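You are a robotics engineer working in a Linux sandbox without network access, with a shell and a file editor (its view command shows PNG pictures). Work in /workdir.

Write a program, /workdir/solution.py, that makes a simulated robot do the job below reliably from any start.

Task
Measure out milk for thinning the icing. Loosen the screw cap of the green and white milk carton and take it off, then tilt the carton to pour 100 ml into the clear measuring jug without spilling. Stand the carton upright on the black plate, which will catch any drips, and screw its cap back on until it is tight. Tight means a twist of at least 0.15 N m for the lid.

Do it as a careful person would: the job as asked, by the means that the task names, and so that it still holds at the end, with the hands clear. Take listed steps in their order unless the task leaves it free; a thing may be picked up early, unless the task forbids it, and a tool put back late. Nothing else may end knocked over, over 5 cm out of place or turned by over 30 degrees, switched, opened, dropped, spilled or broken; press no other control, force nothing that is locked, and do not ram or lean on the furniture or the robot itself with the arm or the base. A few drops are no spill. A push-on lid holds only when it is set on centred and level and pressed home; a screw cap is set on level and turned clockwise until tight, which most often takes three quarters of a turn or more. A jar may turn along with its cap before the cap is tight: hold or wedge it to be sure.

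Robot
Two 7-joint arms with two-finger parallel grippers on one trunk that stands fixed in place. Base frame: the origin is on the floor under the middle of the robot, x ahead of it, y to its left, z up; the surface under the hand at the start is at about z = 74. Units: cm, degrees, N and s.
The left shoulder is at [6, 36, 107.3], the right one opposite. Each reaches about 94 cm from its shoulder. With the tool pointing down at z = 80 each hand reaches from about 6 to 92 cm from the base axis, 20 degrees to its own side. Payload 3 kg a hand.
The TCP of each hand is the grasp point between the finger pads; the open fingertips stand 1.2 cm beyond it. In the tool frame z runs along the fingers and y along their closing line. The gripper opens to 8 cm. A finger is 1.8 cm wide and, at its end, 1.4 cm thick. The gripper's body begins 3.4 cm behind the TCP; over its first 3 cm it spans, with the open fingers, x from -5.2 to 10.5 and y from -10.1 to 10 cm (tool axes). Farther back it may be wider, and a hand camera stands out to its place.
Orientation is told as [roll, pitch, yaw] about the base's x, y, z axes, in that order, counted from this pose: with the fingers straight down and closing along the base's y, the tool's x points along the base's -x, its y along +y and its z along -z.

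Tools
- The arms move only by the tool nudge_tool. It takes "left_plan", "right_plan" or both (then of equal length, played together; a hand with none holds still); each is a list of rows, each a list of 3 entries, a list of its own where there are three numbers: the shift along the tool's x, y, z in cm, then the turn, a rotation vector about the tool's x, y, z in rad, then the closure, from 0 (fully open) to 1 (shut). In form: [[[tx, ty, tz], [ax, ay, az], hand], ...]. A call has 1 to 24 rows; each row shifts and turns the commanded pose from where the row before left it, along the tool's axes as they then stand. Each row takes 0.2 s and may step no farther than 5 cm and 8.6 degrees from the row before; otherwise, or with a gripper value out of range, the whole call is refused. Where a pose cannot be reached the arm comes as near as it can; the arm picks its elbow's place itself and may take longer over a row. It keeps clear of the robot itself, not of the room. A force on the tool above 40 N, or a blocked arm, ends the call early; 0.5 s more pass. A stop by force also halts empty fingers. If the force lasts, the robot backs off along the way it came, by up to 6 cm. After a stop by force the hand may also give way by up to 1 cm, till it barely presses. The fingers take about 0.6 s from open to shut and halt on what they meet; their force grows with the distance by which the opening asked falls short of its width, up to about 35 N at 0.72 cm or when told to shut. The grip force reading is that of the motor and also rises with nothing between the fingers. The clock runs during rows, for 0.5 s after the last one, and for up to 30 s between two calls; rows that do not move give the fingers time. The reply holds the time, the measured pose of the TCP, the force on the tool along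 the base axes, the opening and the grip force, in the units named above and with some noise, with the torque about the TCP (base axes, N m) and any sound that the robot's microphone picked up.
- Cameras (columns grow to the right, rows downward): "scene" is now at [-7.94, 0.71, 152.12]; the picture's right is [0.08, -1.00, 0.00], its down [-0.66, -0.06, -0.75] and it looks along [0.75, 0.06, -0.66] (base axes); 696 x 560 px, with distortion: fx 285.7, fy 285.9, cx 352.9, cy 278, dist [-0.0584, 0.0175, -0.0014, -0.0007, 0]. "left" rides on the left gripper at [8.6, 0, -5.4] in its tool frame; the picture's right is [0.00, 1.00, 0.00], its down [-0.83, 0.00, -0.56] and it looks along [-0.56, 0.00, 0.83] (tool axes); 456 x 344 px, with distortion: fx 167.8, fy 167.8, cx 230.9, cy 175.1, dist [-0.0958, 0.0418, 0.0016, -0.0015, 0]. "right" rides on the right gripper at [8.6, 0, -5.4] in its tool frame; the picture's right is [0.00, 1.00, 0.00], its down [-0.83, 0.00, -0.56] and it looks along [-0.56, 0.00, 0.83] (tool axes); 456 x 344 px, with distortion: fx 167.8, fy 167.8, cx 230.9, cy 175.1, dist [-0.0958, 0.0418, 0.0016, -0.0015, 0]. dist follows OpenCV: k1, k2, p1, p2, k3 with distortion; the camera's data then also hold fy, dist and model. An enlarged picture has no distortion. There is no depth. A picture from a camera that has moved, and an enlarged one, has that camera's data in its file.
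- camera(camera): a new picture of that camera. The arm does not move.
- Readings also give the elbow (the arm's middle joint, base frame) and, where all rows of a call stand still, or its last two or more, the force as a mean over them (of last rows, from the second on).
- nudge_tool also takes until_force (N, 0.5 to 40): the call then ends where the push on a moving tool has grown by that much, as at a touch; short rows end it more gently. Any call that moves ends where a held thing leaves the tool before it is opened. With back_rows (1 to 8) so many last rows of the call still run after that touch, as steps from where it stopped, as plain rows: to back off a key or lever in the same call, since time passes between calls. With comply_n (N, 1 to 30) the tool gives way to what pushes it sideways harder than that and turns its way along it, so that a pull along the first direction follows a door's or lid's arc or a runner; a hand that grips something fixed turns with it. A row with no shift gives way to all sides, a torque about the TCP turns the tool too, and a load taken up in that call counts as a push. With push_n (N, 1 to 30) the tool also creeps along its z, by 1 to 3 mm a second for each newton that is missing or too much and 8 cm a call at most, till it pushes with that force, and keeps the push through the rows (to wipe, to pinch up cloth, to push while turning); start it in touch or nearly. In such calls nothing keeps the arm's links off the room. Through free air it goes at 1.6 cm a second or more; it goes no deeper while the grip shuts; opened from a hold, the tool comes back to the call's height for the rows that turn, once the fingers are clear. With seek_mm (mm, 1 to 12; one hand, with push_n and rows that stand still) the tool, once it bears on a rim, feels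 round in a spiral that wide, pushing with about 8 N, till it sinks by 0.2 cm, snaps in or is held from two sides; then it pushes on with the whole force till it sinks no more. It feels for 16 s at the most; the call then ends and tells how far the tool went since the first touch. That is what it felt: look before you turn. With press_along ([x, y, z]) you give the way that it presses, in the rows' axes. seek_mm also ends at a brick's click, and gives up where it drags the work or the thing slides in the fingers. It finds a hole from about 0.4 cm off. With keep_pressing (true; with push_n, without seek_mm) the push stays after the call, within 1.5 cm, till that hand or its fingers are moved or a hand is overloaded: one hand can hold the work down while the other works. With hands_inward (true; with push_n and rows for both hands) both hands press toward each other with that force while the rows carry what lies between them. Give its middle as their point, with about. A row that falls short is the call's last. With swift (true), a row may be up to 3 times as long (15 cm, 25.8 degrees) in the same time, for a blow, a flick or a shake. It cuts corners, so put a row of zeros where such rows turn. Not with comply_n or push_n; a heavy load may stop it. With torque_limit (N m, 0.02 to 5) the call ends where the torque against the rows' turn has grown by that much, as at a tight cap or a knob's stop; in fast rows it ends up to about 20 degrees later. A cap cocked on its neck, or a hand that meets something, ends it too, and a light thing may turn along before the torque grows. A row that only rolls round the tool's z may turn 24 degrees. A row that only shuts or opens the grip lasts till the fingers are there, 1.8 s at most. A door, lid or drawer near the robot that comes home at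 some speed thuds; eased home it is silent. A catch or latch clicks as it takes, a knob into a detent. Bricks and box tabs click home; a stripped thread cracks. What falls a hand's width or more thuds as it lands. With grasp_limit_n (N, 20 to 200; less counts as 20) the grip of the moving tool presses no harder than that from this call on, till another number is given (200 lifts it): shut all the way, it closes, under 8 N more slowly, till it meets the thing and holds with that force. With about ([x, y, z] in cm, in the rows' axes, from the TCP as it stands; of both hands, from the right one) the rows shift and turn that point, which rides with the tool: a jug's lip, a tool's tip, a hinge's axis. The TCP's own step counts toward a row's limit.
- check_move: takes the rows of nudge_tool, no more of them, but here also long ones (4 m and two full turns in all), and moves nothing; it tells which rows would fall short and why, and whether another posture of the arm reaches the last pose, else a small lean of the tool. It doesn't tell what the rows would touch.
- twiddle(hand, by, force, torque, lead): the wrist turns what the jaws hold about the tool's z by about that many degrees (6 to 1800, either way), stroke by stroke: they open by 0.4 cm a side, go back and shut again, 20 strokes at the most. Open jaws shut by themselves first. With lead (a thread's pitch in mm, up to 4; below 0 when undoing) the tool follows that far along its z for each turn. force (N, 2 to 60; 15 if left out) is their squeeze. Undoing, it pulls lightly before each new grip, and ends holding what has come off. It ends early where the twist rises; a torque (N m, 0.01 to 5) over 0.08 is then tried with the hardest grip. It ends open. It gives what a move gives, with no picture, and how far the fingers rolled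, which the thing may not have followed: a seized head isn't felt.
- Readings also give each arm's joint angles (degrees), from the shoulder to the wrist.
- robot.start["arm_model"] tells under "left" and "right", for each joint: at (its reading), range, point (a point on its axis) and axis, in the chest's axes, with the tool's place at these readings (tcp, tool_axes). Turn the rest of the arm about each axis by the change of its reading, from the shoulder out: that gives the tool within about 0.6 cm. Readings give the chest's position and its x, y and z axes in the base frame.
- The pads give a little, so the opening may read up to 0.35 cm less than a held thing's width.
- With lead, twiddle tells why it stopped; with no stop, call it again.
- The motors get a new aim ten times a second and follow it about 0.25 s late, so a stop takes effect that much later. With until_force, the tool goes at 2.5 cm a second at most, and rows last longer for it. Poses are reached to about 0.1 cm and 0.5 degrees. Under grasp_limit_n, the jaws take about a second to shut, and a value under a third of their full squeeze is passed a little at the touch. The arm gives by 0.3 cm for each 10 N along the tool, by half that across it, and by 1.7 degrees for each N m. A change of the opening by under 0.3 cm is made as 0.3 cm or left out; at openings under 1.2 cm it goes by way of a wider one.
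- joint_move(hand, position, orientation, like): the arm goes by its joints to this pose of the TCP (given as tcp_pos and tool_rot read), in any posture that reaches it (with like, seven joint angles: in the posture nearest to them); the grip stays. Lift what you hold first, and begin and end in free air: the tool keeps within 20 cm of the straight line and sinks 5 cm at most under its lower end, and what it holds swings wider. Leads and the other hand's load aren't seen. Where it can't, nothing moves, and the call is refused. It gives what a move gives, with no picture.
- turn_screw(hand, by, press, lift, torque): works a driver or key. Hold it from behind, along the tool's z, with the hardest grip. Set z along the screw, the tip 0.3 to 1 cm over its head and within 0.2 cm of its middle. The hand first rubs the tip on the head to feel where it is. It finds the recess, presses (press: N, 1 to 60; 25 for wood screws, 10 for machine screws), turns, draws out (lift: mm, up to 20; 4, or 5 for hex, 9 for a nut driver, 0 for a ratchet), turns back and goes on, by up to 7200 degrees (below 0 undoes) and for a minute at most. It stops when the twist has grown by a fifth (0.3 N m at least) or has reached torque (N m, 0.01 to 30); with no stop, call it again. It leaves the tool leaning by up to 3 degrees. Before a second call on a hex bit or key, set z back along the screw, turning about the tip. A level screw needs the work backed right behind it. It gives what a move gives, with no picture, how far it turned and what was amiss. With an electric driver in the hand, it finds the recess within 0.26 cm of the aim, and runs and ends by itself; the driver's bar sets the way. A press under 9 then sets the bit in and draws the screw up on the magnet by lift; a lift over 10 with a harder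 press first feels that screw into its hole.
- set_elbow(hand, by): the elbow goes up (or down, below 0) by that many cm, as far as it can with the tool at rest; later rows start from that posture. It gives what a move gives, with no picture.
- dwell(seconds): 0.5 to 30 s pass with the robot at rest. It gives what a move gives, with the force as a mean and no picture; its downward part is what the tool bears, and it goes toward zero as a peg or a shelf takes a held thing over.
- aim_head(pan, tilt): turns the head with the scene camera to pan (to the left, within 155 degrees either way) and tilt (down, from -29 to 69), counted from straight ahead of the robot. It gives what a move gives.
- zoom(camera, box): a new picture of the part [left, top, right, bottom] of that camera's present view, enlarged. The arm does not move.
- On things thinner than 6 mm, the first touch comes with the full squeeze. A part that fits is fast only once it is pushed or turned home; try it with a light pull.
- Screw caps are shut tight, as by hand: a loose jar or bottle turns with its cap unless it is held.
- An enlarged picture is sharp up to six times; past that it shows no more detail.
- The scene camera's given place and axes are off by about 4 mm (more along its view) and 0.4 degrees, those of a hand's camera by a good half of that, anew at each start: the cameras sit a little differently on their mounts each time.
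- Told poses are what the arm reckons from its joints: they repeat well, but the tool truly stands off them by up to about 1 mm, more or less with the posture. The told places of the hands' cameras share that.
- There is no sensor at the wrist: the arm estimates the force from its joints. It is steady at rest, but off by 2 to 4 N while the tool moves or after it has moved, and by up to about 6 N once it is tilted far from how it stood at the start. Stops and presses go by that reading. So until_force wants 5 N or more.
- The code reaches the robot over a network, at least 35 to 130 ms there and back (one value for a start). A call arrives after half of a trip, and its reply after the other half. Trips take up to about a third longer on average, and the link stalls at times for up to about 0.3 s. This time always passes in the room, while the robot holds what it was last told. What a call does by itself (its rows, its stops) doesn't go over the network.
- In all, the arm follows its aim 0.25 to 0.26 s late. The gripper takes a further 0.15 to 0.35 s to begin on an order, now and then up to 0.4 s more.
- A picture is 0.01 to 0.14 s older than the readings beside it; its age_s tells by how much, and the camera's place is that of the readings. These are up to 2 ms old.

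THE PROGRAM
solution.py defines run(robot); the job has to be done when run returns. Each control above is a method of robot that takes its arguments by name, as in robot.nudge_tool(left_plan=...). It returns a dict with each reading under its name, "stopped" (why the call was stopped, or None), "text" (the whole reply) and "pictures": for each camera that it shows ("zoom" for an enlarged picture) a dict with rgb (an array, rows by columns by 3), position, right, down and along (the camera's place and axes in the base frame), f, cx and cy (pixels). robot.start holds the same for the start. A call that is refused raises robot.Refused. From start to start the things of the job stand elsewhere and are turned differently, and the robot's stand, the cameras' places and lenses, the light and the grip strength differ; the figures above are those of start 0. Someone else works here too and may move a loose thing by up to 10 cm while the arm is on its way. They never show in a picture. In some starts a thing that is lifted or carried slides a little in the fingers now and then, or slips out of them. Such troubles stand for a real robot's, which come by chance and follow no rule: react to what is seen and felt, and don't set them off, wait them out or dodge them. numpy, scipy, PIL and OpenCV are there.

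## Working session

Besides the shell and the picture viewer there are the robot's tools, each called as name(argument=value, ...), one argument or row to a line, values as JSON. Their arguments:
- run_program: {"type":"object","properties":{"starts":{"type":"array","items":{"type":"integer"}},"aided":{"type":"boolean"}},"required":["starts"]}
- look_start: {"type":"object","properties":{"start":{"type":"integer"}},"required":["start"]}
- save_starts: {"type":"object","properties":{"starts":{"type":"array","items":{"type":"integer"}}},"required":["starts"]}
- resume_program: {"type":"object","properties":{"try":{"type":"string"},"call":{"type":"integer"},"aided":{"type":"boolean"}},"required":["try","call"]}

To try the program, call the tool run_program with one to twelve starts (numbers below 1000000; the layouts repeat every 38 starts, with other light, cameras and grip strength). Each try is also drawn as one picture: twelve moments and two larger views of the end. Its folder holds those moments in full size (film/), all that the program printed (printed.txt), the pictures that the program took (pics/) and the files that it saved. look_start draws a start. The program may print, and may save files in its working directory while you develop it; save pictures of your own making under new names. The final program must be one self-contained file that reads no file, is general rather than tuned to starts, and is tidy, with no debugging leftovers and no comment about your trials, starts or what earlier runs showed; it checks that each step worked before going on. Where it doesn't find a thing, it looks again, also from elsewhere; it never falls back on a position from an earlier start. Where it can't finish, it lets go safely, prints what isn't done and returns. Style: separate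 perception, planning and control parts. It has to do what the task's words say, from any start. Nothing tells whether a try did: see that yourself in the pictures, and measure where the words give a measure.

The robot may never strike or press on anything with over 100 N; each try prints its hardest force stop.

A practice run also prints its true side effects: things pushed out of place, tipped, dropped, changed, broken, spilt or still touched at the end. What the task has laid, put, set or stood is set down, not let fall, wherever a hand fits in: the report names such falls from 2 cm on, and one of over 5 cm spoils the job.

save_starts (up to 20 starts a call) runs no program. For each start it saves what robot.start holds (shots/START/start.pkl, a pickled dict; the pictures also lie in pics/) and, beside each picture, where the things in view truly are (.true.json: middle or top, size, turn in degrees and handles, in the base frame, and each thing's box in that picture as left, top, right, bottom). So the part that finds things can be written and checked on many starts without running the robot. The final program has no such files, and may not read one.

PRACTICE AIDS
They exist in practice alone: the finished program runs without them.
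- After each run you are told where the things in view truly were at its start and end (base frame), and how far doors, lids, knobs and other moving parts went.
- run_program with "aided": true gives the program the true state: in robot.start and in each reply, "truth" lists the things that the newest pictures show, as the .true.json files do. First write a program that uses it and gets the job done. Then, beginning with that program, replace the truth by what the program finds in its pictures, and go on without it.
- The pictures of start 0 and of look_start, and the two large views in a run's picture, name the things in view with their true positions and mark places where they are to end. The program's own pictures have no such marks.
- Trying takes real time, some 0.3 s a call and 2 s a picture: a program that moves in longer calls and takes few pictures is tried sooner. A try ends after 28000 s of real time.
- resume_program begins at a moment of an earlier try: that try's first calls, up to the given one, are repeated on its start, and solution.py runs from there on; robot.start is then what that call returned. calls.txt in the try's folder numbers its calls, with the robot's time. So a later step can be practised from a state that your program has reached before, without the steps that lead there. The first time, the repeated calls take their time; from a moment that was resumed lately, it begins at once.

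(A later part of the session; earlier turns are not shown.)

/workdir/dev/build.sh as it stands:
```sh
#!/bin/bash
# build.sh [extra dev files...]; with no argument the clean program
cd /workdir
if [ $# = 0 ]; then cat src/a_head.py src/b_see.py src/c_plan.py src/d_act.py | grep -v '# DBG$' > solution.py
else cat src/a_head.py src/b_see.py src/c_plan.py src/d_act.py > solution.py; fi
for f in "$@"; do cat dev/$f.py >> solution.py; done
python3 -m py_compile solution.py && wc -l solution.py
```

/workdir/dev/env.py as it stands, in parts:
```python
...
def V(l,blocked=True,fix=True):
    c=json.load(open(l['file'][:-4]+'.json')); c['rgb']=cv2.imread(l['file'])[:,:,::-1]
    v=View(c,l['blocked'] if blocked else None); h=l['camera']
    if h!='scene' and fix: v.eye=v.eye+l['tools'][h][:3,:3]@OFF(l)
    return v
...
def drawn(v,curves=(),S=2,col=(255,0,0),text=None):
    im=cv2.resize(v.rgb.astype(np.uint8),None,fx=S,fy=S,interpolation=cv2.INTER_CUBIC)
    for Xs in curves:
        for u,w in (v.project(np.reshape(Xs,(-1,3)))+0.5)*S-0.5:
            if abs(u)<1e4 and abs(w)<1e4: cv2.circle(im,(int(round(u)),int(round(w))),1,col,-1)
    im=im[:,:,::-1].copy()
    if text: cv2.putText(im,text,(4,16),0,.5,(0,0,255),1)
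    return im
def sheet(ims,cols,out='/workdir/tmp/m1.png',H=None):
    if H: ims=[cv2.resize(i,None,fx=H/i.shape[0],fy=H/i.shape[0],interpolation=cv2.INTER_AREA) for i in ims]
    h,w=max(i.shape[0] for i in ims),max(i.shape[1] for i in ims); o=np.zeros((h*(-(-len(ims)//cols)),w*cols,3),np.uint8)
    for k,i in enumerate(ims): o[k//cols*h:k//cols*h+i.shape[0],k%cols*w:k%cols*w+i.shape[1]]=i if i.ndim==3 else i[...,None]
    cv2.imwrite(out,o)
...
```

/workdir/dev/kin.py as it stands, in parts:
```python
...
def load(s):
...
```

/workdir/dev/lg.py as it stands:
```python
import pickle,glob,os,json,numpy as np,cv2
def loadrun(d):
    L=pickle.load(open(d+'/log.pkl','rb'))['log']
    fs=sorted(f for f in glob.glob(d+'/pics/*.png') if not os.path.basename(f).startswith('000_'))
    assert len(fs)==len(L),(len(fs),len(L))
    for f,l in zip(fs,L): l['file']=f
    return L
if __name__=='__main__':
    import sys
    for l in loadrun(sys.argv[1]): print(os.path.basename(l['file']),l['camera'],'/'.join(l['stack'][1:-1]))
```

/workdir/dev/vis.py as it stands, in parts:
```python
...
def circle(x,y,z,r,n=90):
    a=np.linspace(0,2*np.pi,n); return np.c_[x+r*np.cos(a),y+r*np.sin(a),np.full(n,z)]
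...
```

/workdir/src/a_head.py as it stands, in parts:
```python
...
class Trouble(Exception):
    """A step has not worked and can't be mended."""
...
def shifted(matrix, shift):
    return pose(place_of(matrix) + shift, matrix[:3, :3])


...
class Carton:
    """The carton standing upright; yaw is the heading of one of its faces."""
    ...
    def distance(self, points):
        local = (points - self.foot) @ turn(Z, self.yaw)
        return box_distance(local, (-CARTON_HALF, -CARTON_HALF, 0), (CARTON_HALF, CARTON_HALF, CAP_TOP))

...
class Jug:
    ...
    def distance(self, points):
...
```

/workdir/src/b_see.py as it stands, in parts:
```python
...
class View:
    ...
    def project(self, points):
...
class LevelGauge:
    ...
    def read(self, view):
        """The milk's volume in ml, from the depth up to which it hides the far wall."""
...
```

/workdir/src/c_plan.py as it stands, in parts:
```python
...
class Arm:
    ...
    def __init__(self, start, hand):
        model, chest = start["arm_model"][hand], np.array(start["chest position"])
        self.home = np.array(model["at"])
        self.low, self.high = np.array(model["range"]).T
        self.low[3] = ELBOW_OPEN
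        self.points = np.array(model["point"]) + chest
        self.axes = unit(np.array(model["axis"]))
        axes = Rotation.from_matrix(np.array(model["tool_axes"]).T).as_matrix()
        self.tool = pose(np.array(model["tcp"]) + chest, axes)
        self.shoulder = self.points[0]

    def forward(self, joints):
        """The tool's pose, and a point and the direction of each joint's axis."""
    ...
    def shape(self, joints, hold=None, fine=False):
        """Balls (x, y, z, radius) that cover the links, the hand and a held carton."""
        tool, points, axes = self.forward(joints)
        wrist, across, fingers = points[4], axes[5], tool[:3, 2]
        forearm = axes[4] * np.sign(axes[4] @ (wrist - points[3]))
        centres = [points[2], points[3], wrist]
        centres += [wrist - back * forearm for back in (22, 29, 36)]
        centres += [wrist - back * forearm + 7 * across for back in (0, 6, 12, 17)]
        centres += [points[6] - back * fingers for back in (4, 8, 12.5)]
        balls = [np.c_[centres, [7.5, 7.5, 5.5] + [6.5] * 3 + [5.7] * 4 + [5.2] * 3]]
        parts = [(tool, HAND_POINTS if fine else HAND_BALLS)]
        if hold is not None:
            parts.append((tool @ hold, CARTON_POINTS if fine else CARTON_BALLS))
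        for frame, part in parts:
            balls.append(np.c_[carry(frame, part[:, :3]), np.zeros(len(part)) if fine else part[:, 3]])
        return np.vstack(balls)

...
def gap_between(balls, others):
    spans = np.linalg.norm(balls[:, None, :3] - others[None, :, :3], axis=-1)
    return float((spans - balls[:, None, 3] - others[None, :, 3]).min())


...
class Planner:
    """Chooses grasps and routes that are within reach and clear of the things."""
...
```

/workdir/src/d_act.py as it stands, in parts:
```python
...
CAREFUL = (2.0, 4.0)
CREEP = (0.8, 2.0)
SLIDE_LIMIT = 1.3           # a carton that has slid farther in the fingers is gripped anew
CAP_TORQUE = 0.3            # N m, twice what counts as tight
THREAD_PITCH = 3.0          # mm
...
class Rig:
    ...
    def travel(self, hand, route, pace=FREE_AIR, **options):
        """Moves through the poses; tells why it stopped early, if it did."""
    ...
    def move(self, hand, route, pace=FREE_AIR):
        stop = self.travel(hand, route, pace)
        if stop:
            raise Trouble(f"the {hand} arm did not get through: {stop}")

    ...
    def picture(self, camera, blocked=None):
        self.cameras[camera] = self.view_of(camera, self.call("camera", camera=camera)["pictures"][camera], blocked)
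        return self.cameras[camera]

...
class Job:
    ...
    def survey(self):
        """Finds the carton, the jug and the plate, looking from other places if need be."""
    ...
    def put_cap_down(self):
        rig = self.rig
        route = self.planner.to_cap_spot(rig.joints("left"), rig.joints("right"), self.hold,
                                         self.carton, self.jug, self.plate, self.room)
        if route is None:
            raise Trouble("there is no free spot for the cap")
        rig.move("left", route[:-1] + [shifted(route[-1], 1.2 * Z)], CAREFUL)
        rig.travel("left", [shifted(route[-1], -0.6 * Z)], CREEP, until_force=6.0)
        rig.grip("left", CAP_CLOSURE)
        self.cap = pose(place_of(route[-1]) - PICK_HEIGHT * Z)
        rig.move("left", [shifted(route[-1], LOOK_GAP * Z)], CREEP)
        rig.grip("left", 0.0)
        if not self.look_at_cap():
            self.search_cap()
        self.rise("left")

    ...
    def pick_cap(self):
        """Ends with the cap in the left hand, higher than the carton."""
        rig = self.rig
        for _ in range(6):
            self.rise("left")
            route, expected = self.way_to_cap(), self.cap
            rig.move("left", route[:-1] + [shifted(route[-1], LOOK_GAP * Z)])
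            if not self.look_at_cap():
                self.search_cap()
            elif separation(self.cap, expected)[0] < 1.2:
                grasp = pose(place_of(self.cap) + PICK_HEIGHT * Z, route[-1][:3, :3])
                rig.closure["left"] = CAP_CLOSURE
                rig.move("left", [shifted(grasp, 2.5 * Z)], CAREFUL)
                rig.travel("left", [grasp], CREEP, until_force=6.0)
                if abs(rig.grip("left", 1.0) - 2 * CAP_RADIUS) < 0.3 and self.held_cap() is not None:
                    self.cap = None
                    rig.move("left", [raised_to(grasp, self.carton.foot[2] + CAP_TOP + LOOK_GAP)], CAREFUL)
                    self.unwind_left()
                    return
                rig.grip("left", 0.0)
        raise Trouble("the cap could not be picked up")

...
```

```bash
cd /workdir; grep -v '^\.\.\.' runs/014_start9/printed.txt | grep -v '^    nudge_tool.* $' | grep -v 'check_hold' | cut -c1-230 | head -120
```

```text
       . find_jug Jug(foot=array([ 56., -45.,  74.]), handle=0.0) [0.69 0.52]
   7.8 survey Carton(foot=array([59.79, -0.4 , 74.  ]), yaw=59.68621635497388) Jug(foot=array([ 56.04, -44.62,  74.  ]), handle=8.0) Plate(foot=array([73.23, 20.1 , 74.  ])) TRUE milk [60.0, -0.3] y152 t0 z[74.0, 97.3]; meas [57.5
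    joint_move 11.9 left [32.97, 50.0, 120.06] q [-23 -47  -3 140  -2  86 -25] F [0.3, -0.4, 0.0] M [0.13, 0.01, -0.05] o 8.0 
  11.9 pour_with_gauge side 1 heading -23 detour 0.0
    joint_move 16.4 right [51.62, 4.41, 114.0] q [ 74  14 -14 114 -87  89 -53] F [-0.8, -2.9, -1.9] M [0.05, 0.05, 0.38] o 8.0 
  17.4 look_at_carton True Carton(foot=array([60.19, -0.26, 74.  ]), yaw=61.19144875199824) TRUE milk [60.0, -0.3] y152 t0 z[74.0, 97.3]
  19.3 look_at_carton True Carton(foot=array([60.1 , -0.24, 74.  ]), yaw=62.080101599043516) TRUE milk [60.0, -0.3] y152 t0 z[74.0, 97.3]
       . fit_face [59.74 -0.05 74.  ] [0.93 0.52]
       . fit_face [59.97 -0.26 74.  ] [1.07 0.52]
  31.3 close_in Carton(foot=array([59.97, -0.26, 74.  ]), yaw=np.float64(-27.91989840095647)) h8.5 -> True 6.84 TRUE milk [60.0, -0.3] y152 t0 z[74.0, 97.3]
  40.4 find_neck Carton(foot=array([59.97, -0.41, 74.  ]), yaw=np.float64(-27.91989840095647)) TRUE milk [60.0, -0.3] y152 t0 z[74.0, 97.3]; lid [60.0, -0.3] y152 t0 z[96.5, 97.6]
       . neck_shown 0.34 [1.07 0.52]
    twiddle 75.6 left [59.95, -0.31, 98.49] q [ 22  22  14 102  -6  56  95] F [-0.5, -0.2, -0.3] M [0.06, 0.06, -0.01] o 2.64 ['fingers rolled: -361.0', 'strokes: 4', 'stopped: it has come off its thread and is still held']
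  82.9 unscrew True None [1.07 0.53] TRUE lid [60.0, -0.2] y41 t1 z[102.5, 103.6]
    nudge_tool 94.0 left [57.04, 23.95, 75.46] q [ -3  33  13 129 -21  20 -75] F [0.0, -0.5, -0.4] M [0.08, 0.11, 0.07] o 2.58 ["stopped in row 5 (left hand): the force on the tool changed by as much as was asked; the commanded po
 100.0 look_at_cap True (array([56.97, 23.91, 74.55]), array([0., 0., 1.])) [0.02] TRUE lid [56.9, 24.1] y-2 t0 z[74.0, 75.1]
 103.0 put_cap_down None (array([56.97, 23.91, 74.55]), array([0., 0., 1.])) [0.02] TRUE lid [56.9, 24.1] y-2 t0 z[74.0, 75.1]
    joint_move 105.4 left [33.02, 50.01, 119.98] q [-23 -46  -3 140  -2  86 -25] F [0.3, -0.4, 0.5] M [0.16, 0.03, -0.02] o 8.0 
       . find_jug None [0.05 0.02]
       . find_jug Jug(foot=array([ 56.04, -44.62,  74.  ]), handle=0.0) [0.9  0.37]
 110.5 look_at_jug Jug(foot=array([ 56.04, -44.62,  74.  ]), handle=8.0) same True [0.9  0.37] TRUE meas [57.5, -44.2] y8 t0 z[74.0, 88.5]
 110.5 pour_with_gauge side 1 heading -23 detour 0.0
    joint_move 114.7 left [32.96, 49.99, 120.02] q [-23 -47  -3 140  -2  86 -25] F [-0.4, 0.0, -1.5] M [0.13, 0.13, -0.01] o 8.0 
    nudge_tool 119.8 right [61.52, -8.86, 85.88] q [  63   42  -21  117 -101   72  -19] F [0.4, -1.6, -10.8] M [-0.02, 0.2, 0.3] o 6.84 ["stopped in row 4 (right hand): the force on the tool changed by as much as was asked; the co
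 121.4 set_down Carton(foot=array([61.93, -9.13, 74.  ]), yaw=-26.300319120603877) TRUE milk [61.8, -9.1] y153 t0 z[74.0, 97.3]
 128.7 let_go 
 128.7 pour_with_gauge side 1 heading -31 detour 0.0
 131.1 look_at_carton True Carton(foot=array([61.99, -9.03, 74.  ]), yaw=63.246339143466) TRUE milk [61.8, -9.1] y153 t0 z[74.0, 97.3]
 133.1 look_at_carton True Carton(foot=array([61.92, -9.02, 74.  ]), yaw=63.73960758122157) TRUE milk [61.8, -9.1] y153 t0 z[74.0, 97.3]
       . fit_face [61.56 -8.84 74.  ] [0.95 0.37]
       . fit_face [61.79 -9.05 74.  ] [1.05 0.37]
 145.0 close_in Carton(foot=array([61.79, -9.05, 74.  ]), yaw=np.float64(-26.260392418778423)) h8.5 -> True 6.84 TRUE milk [61.8, -9.1] y153 t0 z[74.0, 97.3]
       . find_jug None [0.08 0.06]
       . find_jug Jug(foot=array([ 56.04, -44.62,  74.  ]), handle=0.0) [0.93 0.42]
 150.0 look_at_jug Jug(foot=array([ 56.04, -44.62,  74.  ]), handle=8.0) same True [0.93 0.42] TRUE meas [57.5, -44.2] y8 t0 z[74.0, 88.5]
 150.0 pour_with_gauge side 1 heading -31 detour 0.0
    joint_move 154.6 left [32.93, 50.02, 120.0] q [-23 -47  -3 140  -2  86 -25] F [-1.2, 0.5, 1.1] M [0.09, -0.1, 0.08] o 8.0 
       . find_jug None [0.34 0.32]
 173.4 __init__ gauge contrast 0.52 shift [ 0.06 -0.01  0.1 ]
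 178.5 read 0.0 ml tilt 56.37 Fz -11.57
 183.0 read 0.0 ml tilt 63.38 Fz -10.48
 187.4 read 0.0 ml tilt 68.07 Fz -11.7
 189.1 read 0.0 ml tilt 68.07 Fz -11.68
 193.9 read 0.0 ml tilt 71.38 Fz -11.51
 195.6 read 0.0 ml tilt 71.38 Fz -11.49
 199.8 read 0.0 ml tilt 73.85 Fz -10.34
 201.5 read 0.0 ml tilt 73.85 Fz -10.36
 205.5 read 0.0 ml tilt 75.74 Fz -10.12
 207.2 read 0.0 ml tilt 75.74 Fz -10.11
 211.0 read 0.0 ml tilt 77.24 Fz -9.82
 212.7 read 0.0 ml tilt 77.24 Fz -9.81
 216.5 read 0.0 ml tilt 78.47 Fz -9.58
 218.2 read 0.0 ml tilt 78.47 Fz -9.58
 221.8 read 4.3 ml tilt 79.49 Fz -9.93
 223.5 read 5.8 ml tilt 79.49 Fz -9.87
 225.2 read 0.0 ml tilt 79.49 Fz -9.85
 227.0 read 4.3 ml tilt 79.49 Fz -9.83
 230.5 read 24.6 ml tilt 80.49 Fz -9.45
 232.2 read 24.6 ml tilt 80.49 Fz -9.38
 234.0 read 33.4 ml tilt 80.49 Fz -9.23
 235.7 read 34.8 ml tilt 80.49 Fz -8.79
 237.4 read 36.3 ml tilt 80.49 Fz -8.76
 239.2 read 45.1 ml tilt 80.49 Fz -8.73
 240.9 read 50.9 ml tilt 80.49 Fz -8.69
 242.6 read 48.0 ml tilt 80.49 Fz -8.67
 244.4 read 53.9 ml tilt 80.49 Fz -8.65
 246.1 read 56.8 ml tilt 80.49 Fz -8.63
 249.3 read 61.2 ml tilt 81.19 Fz -9.07
 251.0 read 58.3 ml tilt 81.19 Fz -9.06
 252.8 read 58.3 ml tilt 81.19 Fz -9.05
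 254.5 read 59.7 ml tilt 81.19 Fz -9.03
 258.1 read 71.6 ml tilt 81.83 Fz -9.74
 259.8 read 76.0 ml tilt 81.83 Fz -9.67
 261.6 read 76.0 ml tilt 81.83 Fz -9.62
 263.3 read 81.9 ml tilt 81.83 Fz -9.59
 265.1 read 79.0 ml tilt 81.83 Fz -9.58
 268.0 read 83.4 ml tilt 82.08 Fz -9.84
 269.8 read 92.3 ml tilt 82.08 Fz -9.8
 271.5 read 92.3 ml tilt 82.08 Fz -9.82
 277.9 read 98.3 ml tilt 74.08 Fz -9.91
 277.9 meter_out 98.3 ml at 82.1
    joint_move 290.2 left [32.94, 50.03, 119.96] q [-23 -47  -3 141  -2  86 -25] F [-1.1, -0.5, -0.1] M [0.1, -0.13, -0.02] o 8.0 
 294.1 look_at_plate Plate(foot=array([73.23, 20.1 , 74.  ])) same True TRUE side [73.6, 20.0] y-6 t0 z[74.0, 76.0]
    joint_move 297.6 left [32.97, 50.02, 120.0] q [-23 -47  -3 140  -2  86 -25] F [-0.7, -0.4, 1.0] M [0.1, 0.07, 0.04] o 8.0 
 311.9 look_at_plate Plate(foot=array([73.23, 20.1 , 74.  ])) same True TRUE side [73.6, 20.0] y-6 t0 z[74.0, 76.0]
    nudge_tool 316.3 right [72.84, 20.07, 83.4] q [  54   73  -16   58 -124   45  -27] F [0.0, -2.2, -7.3] M [-0.05, -0.03, 0.26] o 6.84 ["stopped in row 8 (right hand): the force on the tool changed by as much as was asked; the c
 317.9 set_down Carton(foot=array([73.23, 20.1 , 74.6 ]), yaw=np.float64(11.851464886581375)) TRUE milk [73.2, 20.2] y-168 t0 z[74.6, 97.9]
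       . fit_face [73.41 20.22 74.6 ] [0.98 0.32]
 325.8 close_in Carton(foot=array([73.41, 20.22, 74.6 ]), yaw=np.float64(11.851464886581375)) h8.5 -> True 6.84 TRUE milk [73.2, 20.2] y-168 t0 z[74.6, 97.9]
    joint_move 329.6 left [33.05, 49.99, 119.97] q [-22 -46  -4 140  -3  86 -24] F [-0.4, -0.5, 1.4] M [0.01, -0.15, 0.16] o 8.0 
    joint_move 342.2 right [50.29, -29.47, 120.11] q [  8 -26   0 128   3  69 -22] F [1.1, 2.9, 0.1] M [-0.19, 0.07, -0.1] o 7.95 
 347.1 look_at_cap True (array([56.99, 23.97, 74.55]), array([0., 0., 1.])) [0.02] TRUE lid [56.9, 24.1] y-2 t0 z[74.0, 75.1]
       . cap_in_hand (array([0.08, 0.02, 0.56]), np.float64(3.8997921660887553)) [0.04]
 352.1 held_cap [0.08 0.02 0.56] (array([56.99, 23.97, 74.55]), array([0., 0., 1.])) [0.04] TRUE lid [56.9, 24.1] y-2 t0 z[74.0, 75.1]
 356.4 pick_cap None None [0.04] TRUE lid [56.9, 24.1] y-2 t0 z[102.9, 104.1]
    joint_move 360.0 left [33.02, 50.01, 119.98] q [-23 -47  -3 140  -2  86 -25] F [-0.3, 0.2, -0.1] M [0.06, 0.02, -0.02] o 2.61 
    joint_move 363.9 right [64.18, 18.25, 113.99] q [  65   28  -21   93 -120   40  -42] F [-1.5, -3.0, -1.2] M [0.0, 0.13, 0.33] o 7.95 
 365.0 look_at_carton True Carton(foot=array([73.29, 20.32, 74.6 ]), yaw=12.057763802225159) TRUE milk [73.2, 20.2] y-168 t0 z[74.6, 97.9]
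 366.9 look_at_carton True Carton(foot=array([73.3 , 20.32, 74.6 ]), yaw=12.162007448106504) TRUE milk [73.2, 20.2] y-168 t0 z[74.6, 97.9]
       . fit_face [72.8  20.25 74.6 ] [1.01]
       . fit_face [73.2  20.29 74.6 ] [0.97]
 379.0 close_in Carton(foot=array([73.2 , 20.29, 74.6 ]), yaw=np.float64(12.162007448106507)) h8.5 -> True 6.84 TRUE milk [73.2, 20.2] y-168 t0 z[74.6, 97.9]
 388.0 find_neck Carton(foot=array([73.16, 20.08, 74.6 ]), yaw=np.float64(12.162007448106507)) TRUE milk [73.2, 20.2] y-168 t0 z[74.6, 97.9]; lid [73.1, 20.3] y51 t0 z[103.0, 104.1]
       . cap_in_hand (array([0.02, 0.02, 0.64]), np.float64(2.784956855079271)) [0.04]
 388.0 held_cap [0.02 0.02 0.64] None [0.04] TRUE lid [73.1, 20.3] y51 t0 z[103.0, 104.1]
    twiddle 422.0 left [73.18, 20.14, 98.42] q [  8  30   7  90  -4  60 -25] F [-1.19, -0.16, 0.49] M [0.06, 0.09, 0.07] o 4.12 ['fingers rolled: 259.0', 'strokes: 4', 'stopped: the twist at the wrist rose to the torque asked for'
       . neck_shown 0.32 [0.04]
 426.4 screw_on None None [0.04] TRUE lid [73.1, 20.2] y140 t0 z[97.2, 98.3]
 426.4 recap  TRUE milk [73.1, 20.2] y-168 t0 z[74.6, 97.9]; lid [73.1, 20.2] y140 t0 z[97.2, 98.3]
    joint_move 431.1 left [33.05, 49.99, 120.0] q [-22 -47  -3 140  -2  86 -25] F [0.7, -1.3, 0.8] M [0.15, 0.11, 0.06] o 8.0 
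 438.7 look_at_carton True Carton(foot=array([73.31, 20.39, 74.6 ]), yaw=12.227263193807932) TRUE milk [73.2, 20.2] y-168 t0 z[74.6, 97.9]
 438.7 look_at_plate Plate(foot=array([73.23, 20.1 , 74.  ])) same True TRUE side [73.6, 20.0] y-6 t0 z[74.0, 76.0]
 438.7 stands_on_plate True
DONE
END [] 98 ml at 82.1 438.7
```

```bash
cd /workdir; cat dev/env.py | head -60; cat > dev/q1.py <<'E'
exec(open('dev/env.py').read())
import pickle
d=pickle.load(open('runs/014_start5/log.pkl','rb'))
P=Planner({'arm_model':d['arm_model'],'chest position':d['chest']})
np.set_printoptions(precision=1,suppress=True)
ql=[-3,45,10,91,-10,43,-114]; qr=[68,64,-19,78,-106,59,-30]
t,p,a=P.left.forward(ql); print(t[:3,3]); print(p); print(a)
L=P.left.shape(ql); R=P.right.shape(qr)
c=Carton(np.array([63.5,19.5,74.6]),0)
for b in L: print(b, 'carton %.1f'%(c.distance(b[None,:3])[0]-b[3]), 'right %.1f'%gap_between(b[None],R))
print(R)
E
python3 dev/q1.py; ls runs/014_start5/film; tail -25 runs/014_start5/calls.txt | cut -c1-200
```

```text
import sys; sys.path.insert(0,'/workdir/dev')
for _f in ('a_head','b_see','c_plan'): exec(compile(open('/workdir/src/%s.py'%_f).read(),_f,'exec'))
from lg import loadrun
import json,glob,os,time,pickle
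np.set_printoptions(precision=2,suppress=True,linewidth=220)
def V(l,blocked=True,fix=True):
    c=json.load(open(l['file'][:-4]+'.json')); c['rgb']=cv2.imread(l['file'])[:,:,::-1]
    v=View(c,l['blocked'] if blocked else None); h=l['camera']
    if h!='scene' and fix: v.eye=v.eye+l['tools'][h][:3,:3]@OFF(l)
    return v
_OFF={}
def OFF(l):
    d=os.path.dirname(l['file']); h=l['camera']
    if (d,h) not in _OFF:
        k=[k for k in loadrun(os.path.dirname(d)) if k['camera']==h and k['kind']=='camera'][0]
        _OFF[d,h]=camera_offset(V(k,False,False),k['tools'][h])
    return _OFF[d,h]
def TJ(l): j=l['truth']['measuring jug']; return Jug(at_height(j['centre'],74)-1.75*towards(j['yaw']),j['yaw'])
def TC(l): c=l['truth']['milk carton']; return Carton(at_height(c['centre'],c['foot_top_z'][0]),c['yaw'])
def TP(l): return Plate(at_height(l['truth']['side plate']['centre'],74))
def drawn(v,curves=(),S=2,col=(255,0,0),text=None):
    im=cv2.resize(v.rgb.astype(np.uint8),None,fx=S,fy=S,interpolation=cv2.INTER_CUBIC)
    for Xs in curves:
        for u,w in (v.project(np.reshape(Xs,(-1,3)))+0.5)*S-0.5:
            if abs(u)<1e4 and abs(w)<1e4: cv2.circle(im,(int(round(u)),int(round(w))),1,col,-1)
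    im=im[:,:,::-1].copy()
    if text: cv2.putText(im,text,(4,16),0,.5,(0,0,255),1)
    return im
def sheet(ims,cols,out='/workdir/tmp/m1.png',H=None):
    if H: ims=[cv2.resize(i,None,fx=H/i.shape[0],fy=H/i.shape[0],interpolation=cv2.INTER_AREA) for i in ims]
    h,w=max(i.shape[0] for i in ims),max(i.shape[1] for i in ims); o=np.zeros((h*(-(-len(ims)//cols)),w*cols,3),np.uint8)
    for k,i in enumerate(ims): o[k//cols*h:k//cols*h+i.shape[0],k%cols*w:k%cols*w+i.shape[1]]=i if i.ndim==3 else i[...,None]
    cv2.imwrite(out,o)
def RUNS(pat='01[2-9]'): return sorted(d for d in glob.glob('/workdir/runs/%s_start*'%pat) if os.path.exists(d+'/log.pkl'))
[75.9 29.2 82. ]
[[  6.   36.  107.3]
 [  6.   36.  107.3]
 [ 28.3  37.2 129.7]
 [ 34.1  36.  123.9]
 [ 66.6  31.1 102.4]
 [ 66.6  31.1 102.4]
 [ 75.6  29.3  92. ]]
[[ 0.   0.  -1. ]
 [-0.1  1.   0. ]
 [-0.7 -0.  -0.7]
 [ 0.1  1.  -0.1]
 [-0.7  0.1  0.7]
 [ 0.2  1.  -0. ]
 [-0.   0.   1. ]]
[ 28.3  37.2 129.7   7.5] carton 39.4 right 24.6
[ 34.1  36.  123.9   7.5] carton 31.3 right 20.8
[ 66.6  31.1 102.4   5.5] carton 3.6 right 9.7
[ 51.4  34.1 118.    6.5] carton 17.8 right 21.1
[ 46.6  35.  123.    6.5] carton 24.2 right 23.8
[ 41.7  36.  127.9   6.5] carton 30.8 right 25.3
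[ 68.   37.9 102.4   5.7] carton 9.9 right 15.1
[ 63.8  38.7 106.7   5.7] carton 12.2 right 16.4
[ 59.7  39.6 110.9   5.7] carton 15.2 right 19.1
[ 56.2  40.3 114.5   5.7] carton 18.4 right 22.0
[75.5 29.3 96.   5.2] carton 5.4 right 12.8
[ 75.3  29.3 100.    5.2] carton 5.5 right 13.9
[ 75.2  29.3 104.5   5.2] carton 7.0 right 15.8
[70.  33.3 88.5  4.3] carton 6.5 right 7.6
[72.8 31.3 88.6  4.3] carton 5.9 right 9.5
[75.7 29.2 88.7  4.3] carton 6.5 right 10.4
[78.6 27.2 88.8  4.3] carton 8.1 right 11.8
[81.4 25.2 88.9  4.3] carton 10.3 right 13.8
[80.8 36.4 87.6  2.8] carton 16.5 right 19.7
[75.9 29.2 83.   3. ] carton 7.9 right 10.9
[[ 16.6  -9.7 121.2   7.5]
 [ 20.4  -7.5 114.1   7.5]
 [ 42.2  15.3  90.7   5.5]
 [ 30.8   5.8 107.    6.5]
 [ 27.2   2.8 112.2   6.5]
 [ 23.6  -0.2 117.4   6.5]
 [ 42.2   9.2  87.2   5.7]
 [ 39.1   6.6  91.6   5.7]
 [ 36.    4.1  96.1   5.7]
 [ 33.4   1.9  99.8   5.7]
 [ 48.9  19.7  83.1   5.2]
 [ 44.9  19.7  83.1   5.2]
 [ 40.4  19.7  83.1   5.2]
 [ 56.2  26.7  83.2   4.3]
 [ 56.2  23.2  83.1   4.3]
 [ 56.2  19.7  83.1   4.3]
 [ 56.2  16.2  83.1   4.3]
 [ 56.2  12.7  83.1   4.3]
 [ 57.4  19.7  91.9   2.8]
 [ 61.9  19.7  83.2   3. ]]
00_0s.png
01_15s.png
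02_35s.png
03_82s.png
04_101s.png
05_124s.png
06_147s.png
07_174s.png
08_205s.png
09_244s.png
10_288s.png
11_333s.png
216 293.2 s zoom
217 297.1 s nudge_tool
218 297.2 s zoom
219 297.3 s zoom
220 297.4 s zoom
221 298.4 s nudge_tool
222 301.2 s nudge_tool
223 302.8 s nudge_tool
224 305.2 s nudge_tool
225 305.3 s camera
226 308.7 s nudge_tool
227 310.5 s nudge_tool
228 310.6 s camera
229 314.9 s nudge_tool
230 314.9 s zoom
231 316.1 s nudge_tool
232 319.1 s nudge_tool
233 322.0 s joint_move
234 322.1 s camera
235 323.2 s nudge_tool
236 324.4 s nudge_tool
237 325.8 s nudge_tool
238 326.9 s nudge_tool
239 330.3 s nudge_tool
240 332.9 s nudge_tool
```

```bash
cd /workdir; cat > dev/q2.py <<'E'
exec(open('dev/env.py').read())
d=pickle.load(open('runs/014_start5/log.pkl','rb'))
P=Planner({'arm_model':d['arm_model'],'chest position':d['chest']})
L=loadrun('runs/014_start5')
print([(i,l['camera'],l['stack'][-3:]) for i,l in enumerate(L) if l['camera']=='scene'])
ims=[]
for i,l in enumerate(L):
    if l['camera']!='scene': continue
    v=V(l); im=drawn(v,S=1)
    for h,col in (('left',(0,0,255)),('right',(255,0,0))):
        for k,b in enumerate(getattr(P,h).shape(l['joints'][h])[:13]):
            z=(b[:3]-v.eye)@v.axes[:,2]
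            if z>10:
                u=v.project(b[:3]); cv2.circle(im,tuple(int(x) for x in u),int(b[3]*v.focal[0]/z),(0,200,0) if 6<=k<10 else col,1)
    ims.append(im)
sheet([ims[0],ims[1],ims[-1],ims[-2]],2)
E
python3 dev/q2.py; cp runs/014_start5/film/02_35s.png tmp/m2.png
```

```text
[(0, 'scene', ['survey', 'picture', 'call']), (1, 'scene', ['close_up', 'close_up', 'call']), (4, 'scene', ['close_up', 'close_up', 'call']), (18, 'scene', ['close_up', 'close_up', 'call']), (21, 'scene', ['close_up', 'close_up', 'call']), (24, 'scene', ['close_up', 'close_up', 'call']), (95, 'scene', ['close_up', 'close_up', 'call']), (99, 'scene', ['close_up', 'close_up', 'call']), (102, 'scene', ['close_up', 'close_up', 'call'])]
```

View /workdir/tmp/m1.png

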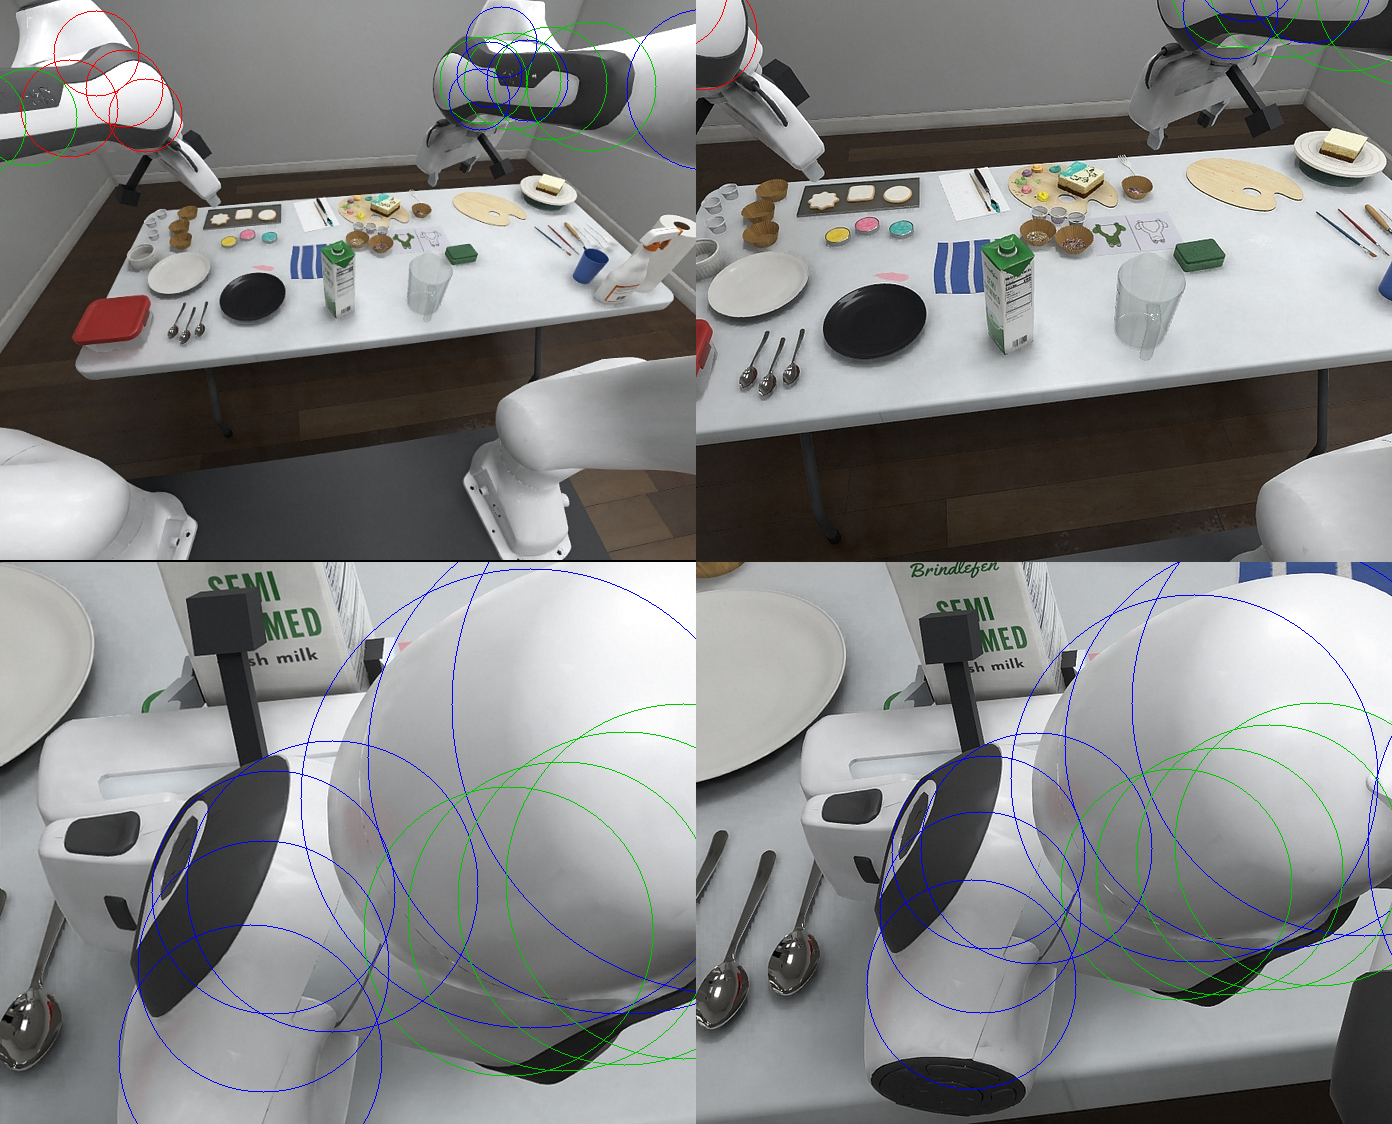

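View /workdir/runs/014_start5/film/04_101s.png

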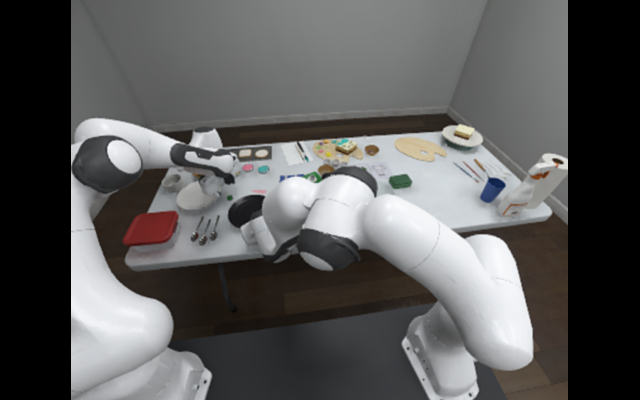

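```bash
cd /workdir; python3 - <<'E'
import re
p='src/c_plan.py'; s=open(p).read()
s=s.replace("""        self.shoulder = self.points[0]
""","""        self.shoulder = self.points[0]
        self.bulge = 7.0 if hand == "right" else -7.0       # of the forearm, along the wrist's axis
""")
s=s.replace("wrist - back * forearm + 7 * across for","wrist - back * forearm + self.bulge * across for")
open(p,'w').write(s)
p='src/d_act.py'; s=open(p).read()
s=s.replace("CREEP = (0.8, 2.0)\n","CREEP = (0.8, 2.0)\nFEEL = (0.15, 1.0)\n")
s=s.replace("""        rig.move("left", route[:-1] + [shifted(route[-1], 1.2 * Z)], CAREFUL)
        rig.travel("left", [shifted(route[-1], -0.6 * Z)], CREEP, until_force=6.0)""","""        rig.move("left", route[:-1] + [shifted(route[-1], 0.8 * Z)], CAREFUL)
        rig.travel("left", [shifted(route[-1], -0.3 * Z)], FEEL, until_force=6.0)""")
s=s.replace("""                rig.move("left", [shifted(grasp, 2.5 * Z)], CAREFUL)
                rig.travel("left", [grasp], CREEP, until_force=6.0)""","""                rig.move("left", [shifted(grasp, 3.0 * Z), shifted(grasp, 1.2 * Z)], CREEP)
                rig.travel("left", [shifted(grasp, 0.1 * Z)], FEEL, until_force=6.0)""")
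open(p,'w').write(s)
E
cat > dev/surv.py <<'E'
def _only(self):
    self.survey()
    self.rig.picture('scene')
    raise Trouble('survey only')
Job.run=_only
Job.give_up=lambda self:None
E
dev/build.sh dbg surv; sed -n 1,30p dev/lg.py
```

```text
2038 solution.py
import pickle,glob,os,json,numpy as np,cv2
def loadrun(d):
    L=pickle.load(open(d+'/log.pkl','rb'))['log']
    fs=sorted(f for f in glob.glob(d+'/pics/*.png') if not os.path.basename(f).startswith('000_'))
    assert len(fs)==len(L),(len(fs),len(L))
    for f,l in zip(fs,L): l['file']=f
    return L
if __name__=='__main__':
    import sys
    for l in loadrun(sys.argv[1]): print(os.path.basename(l['file']),l['camera'],'/'.join(l['stack'][1:-1]))
```

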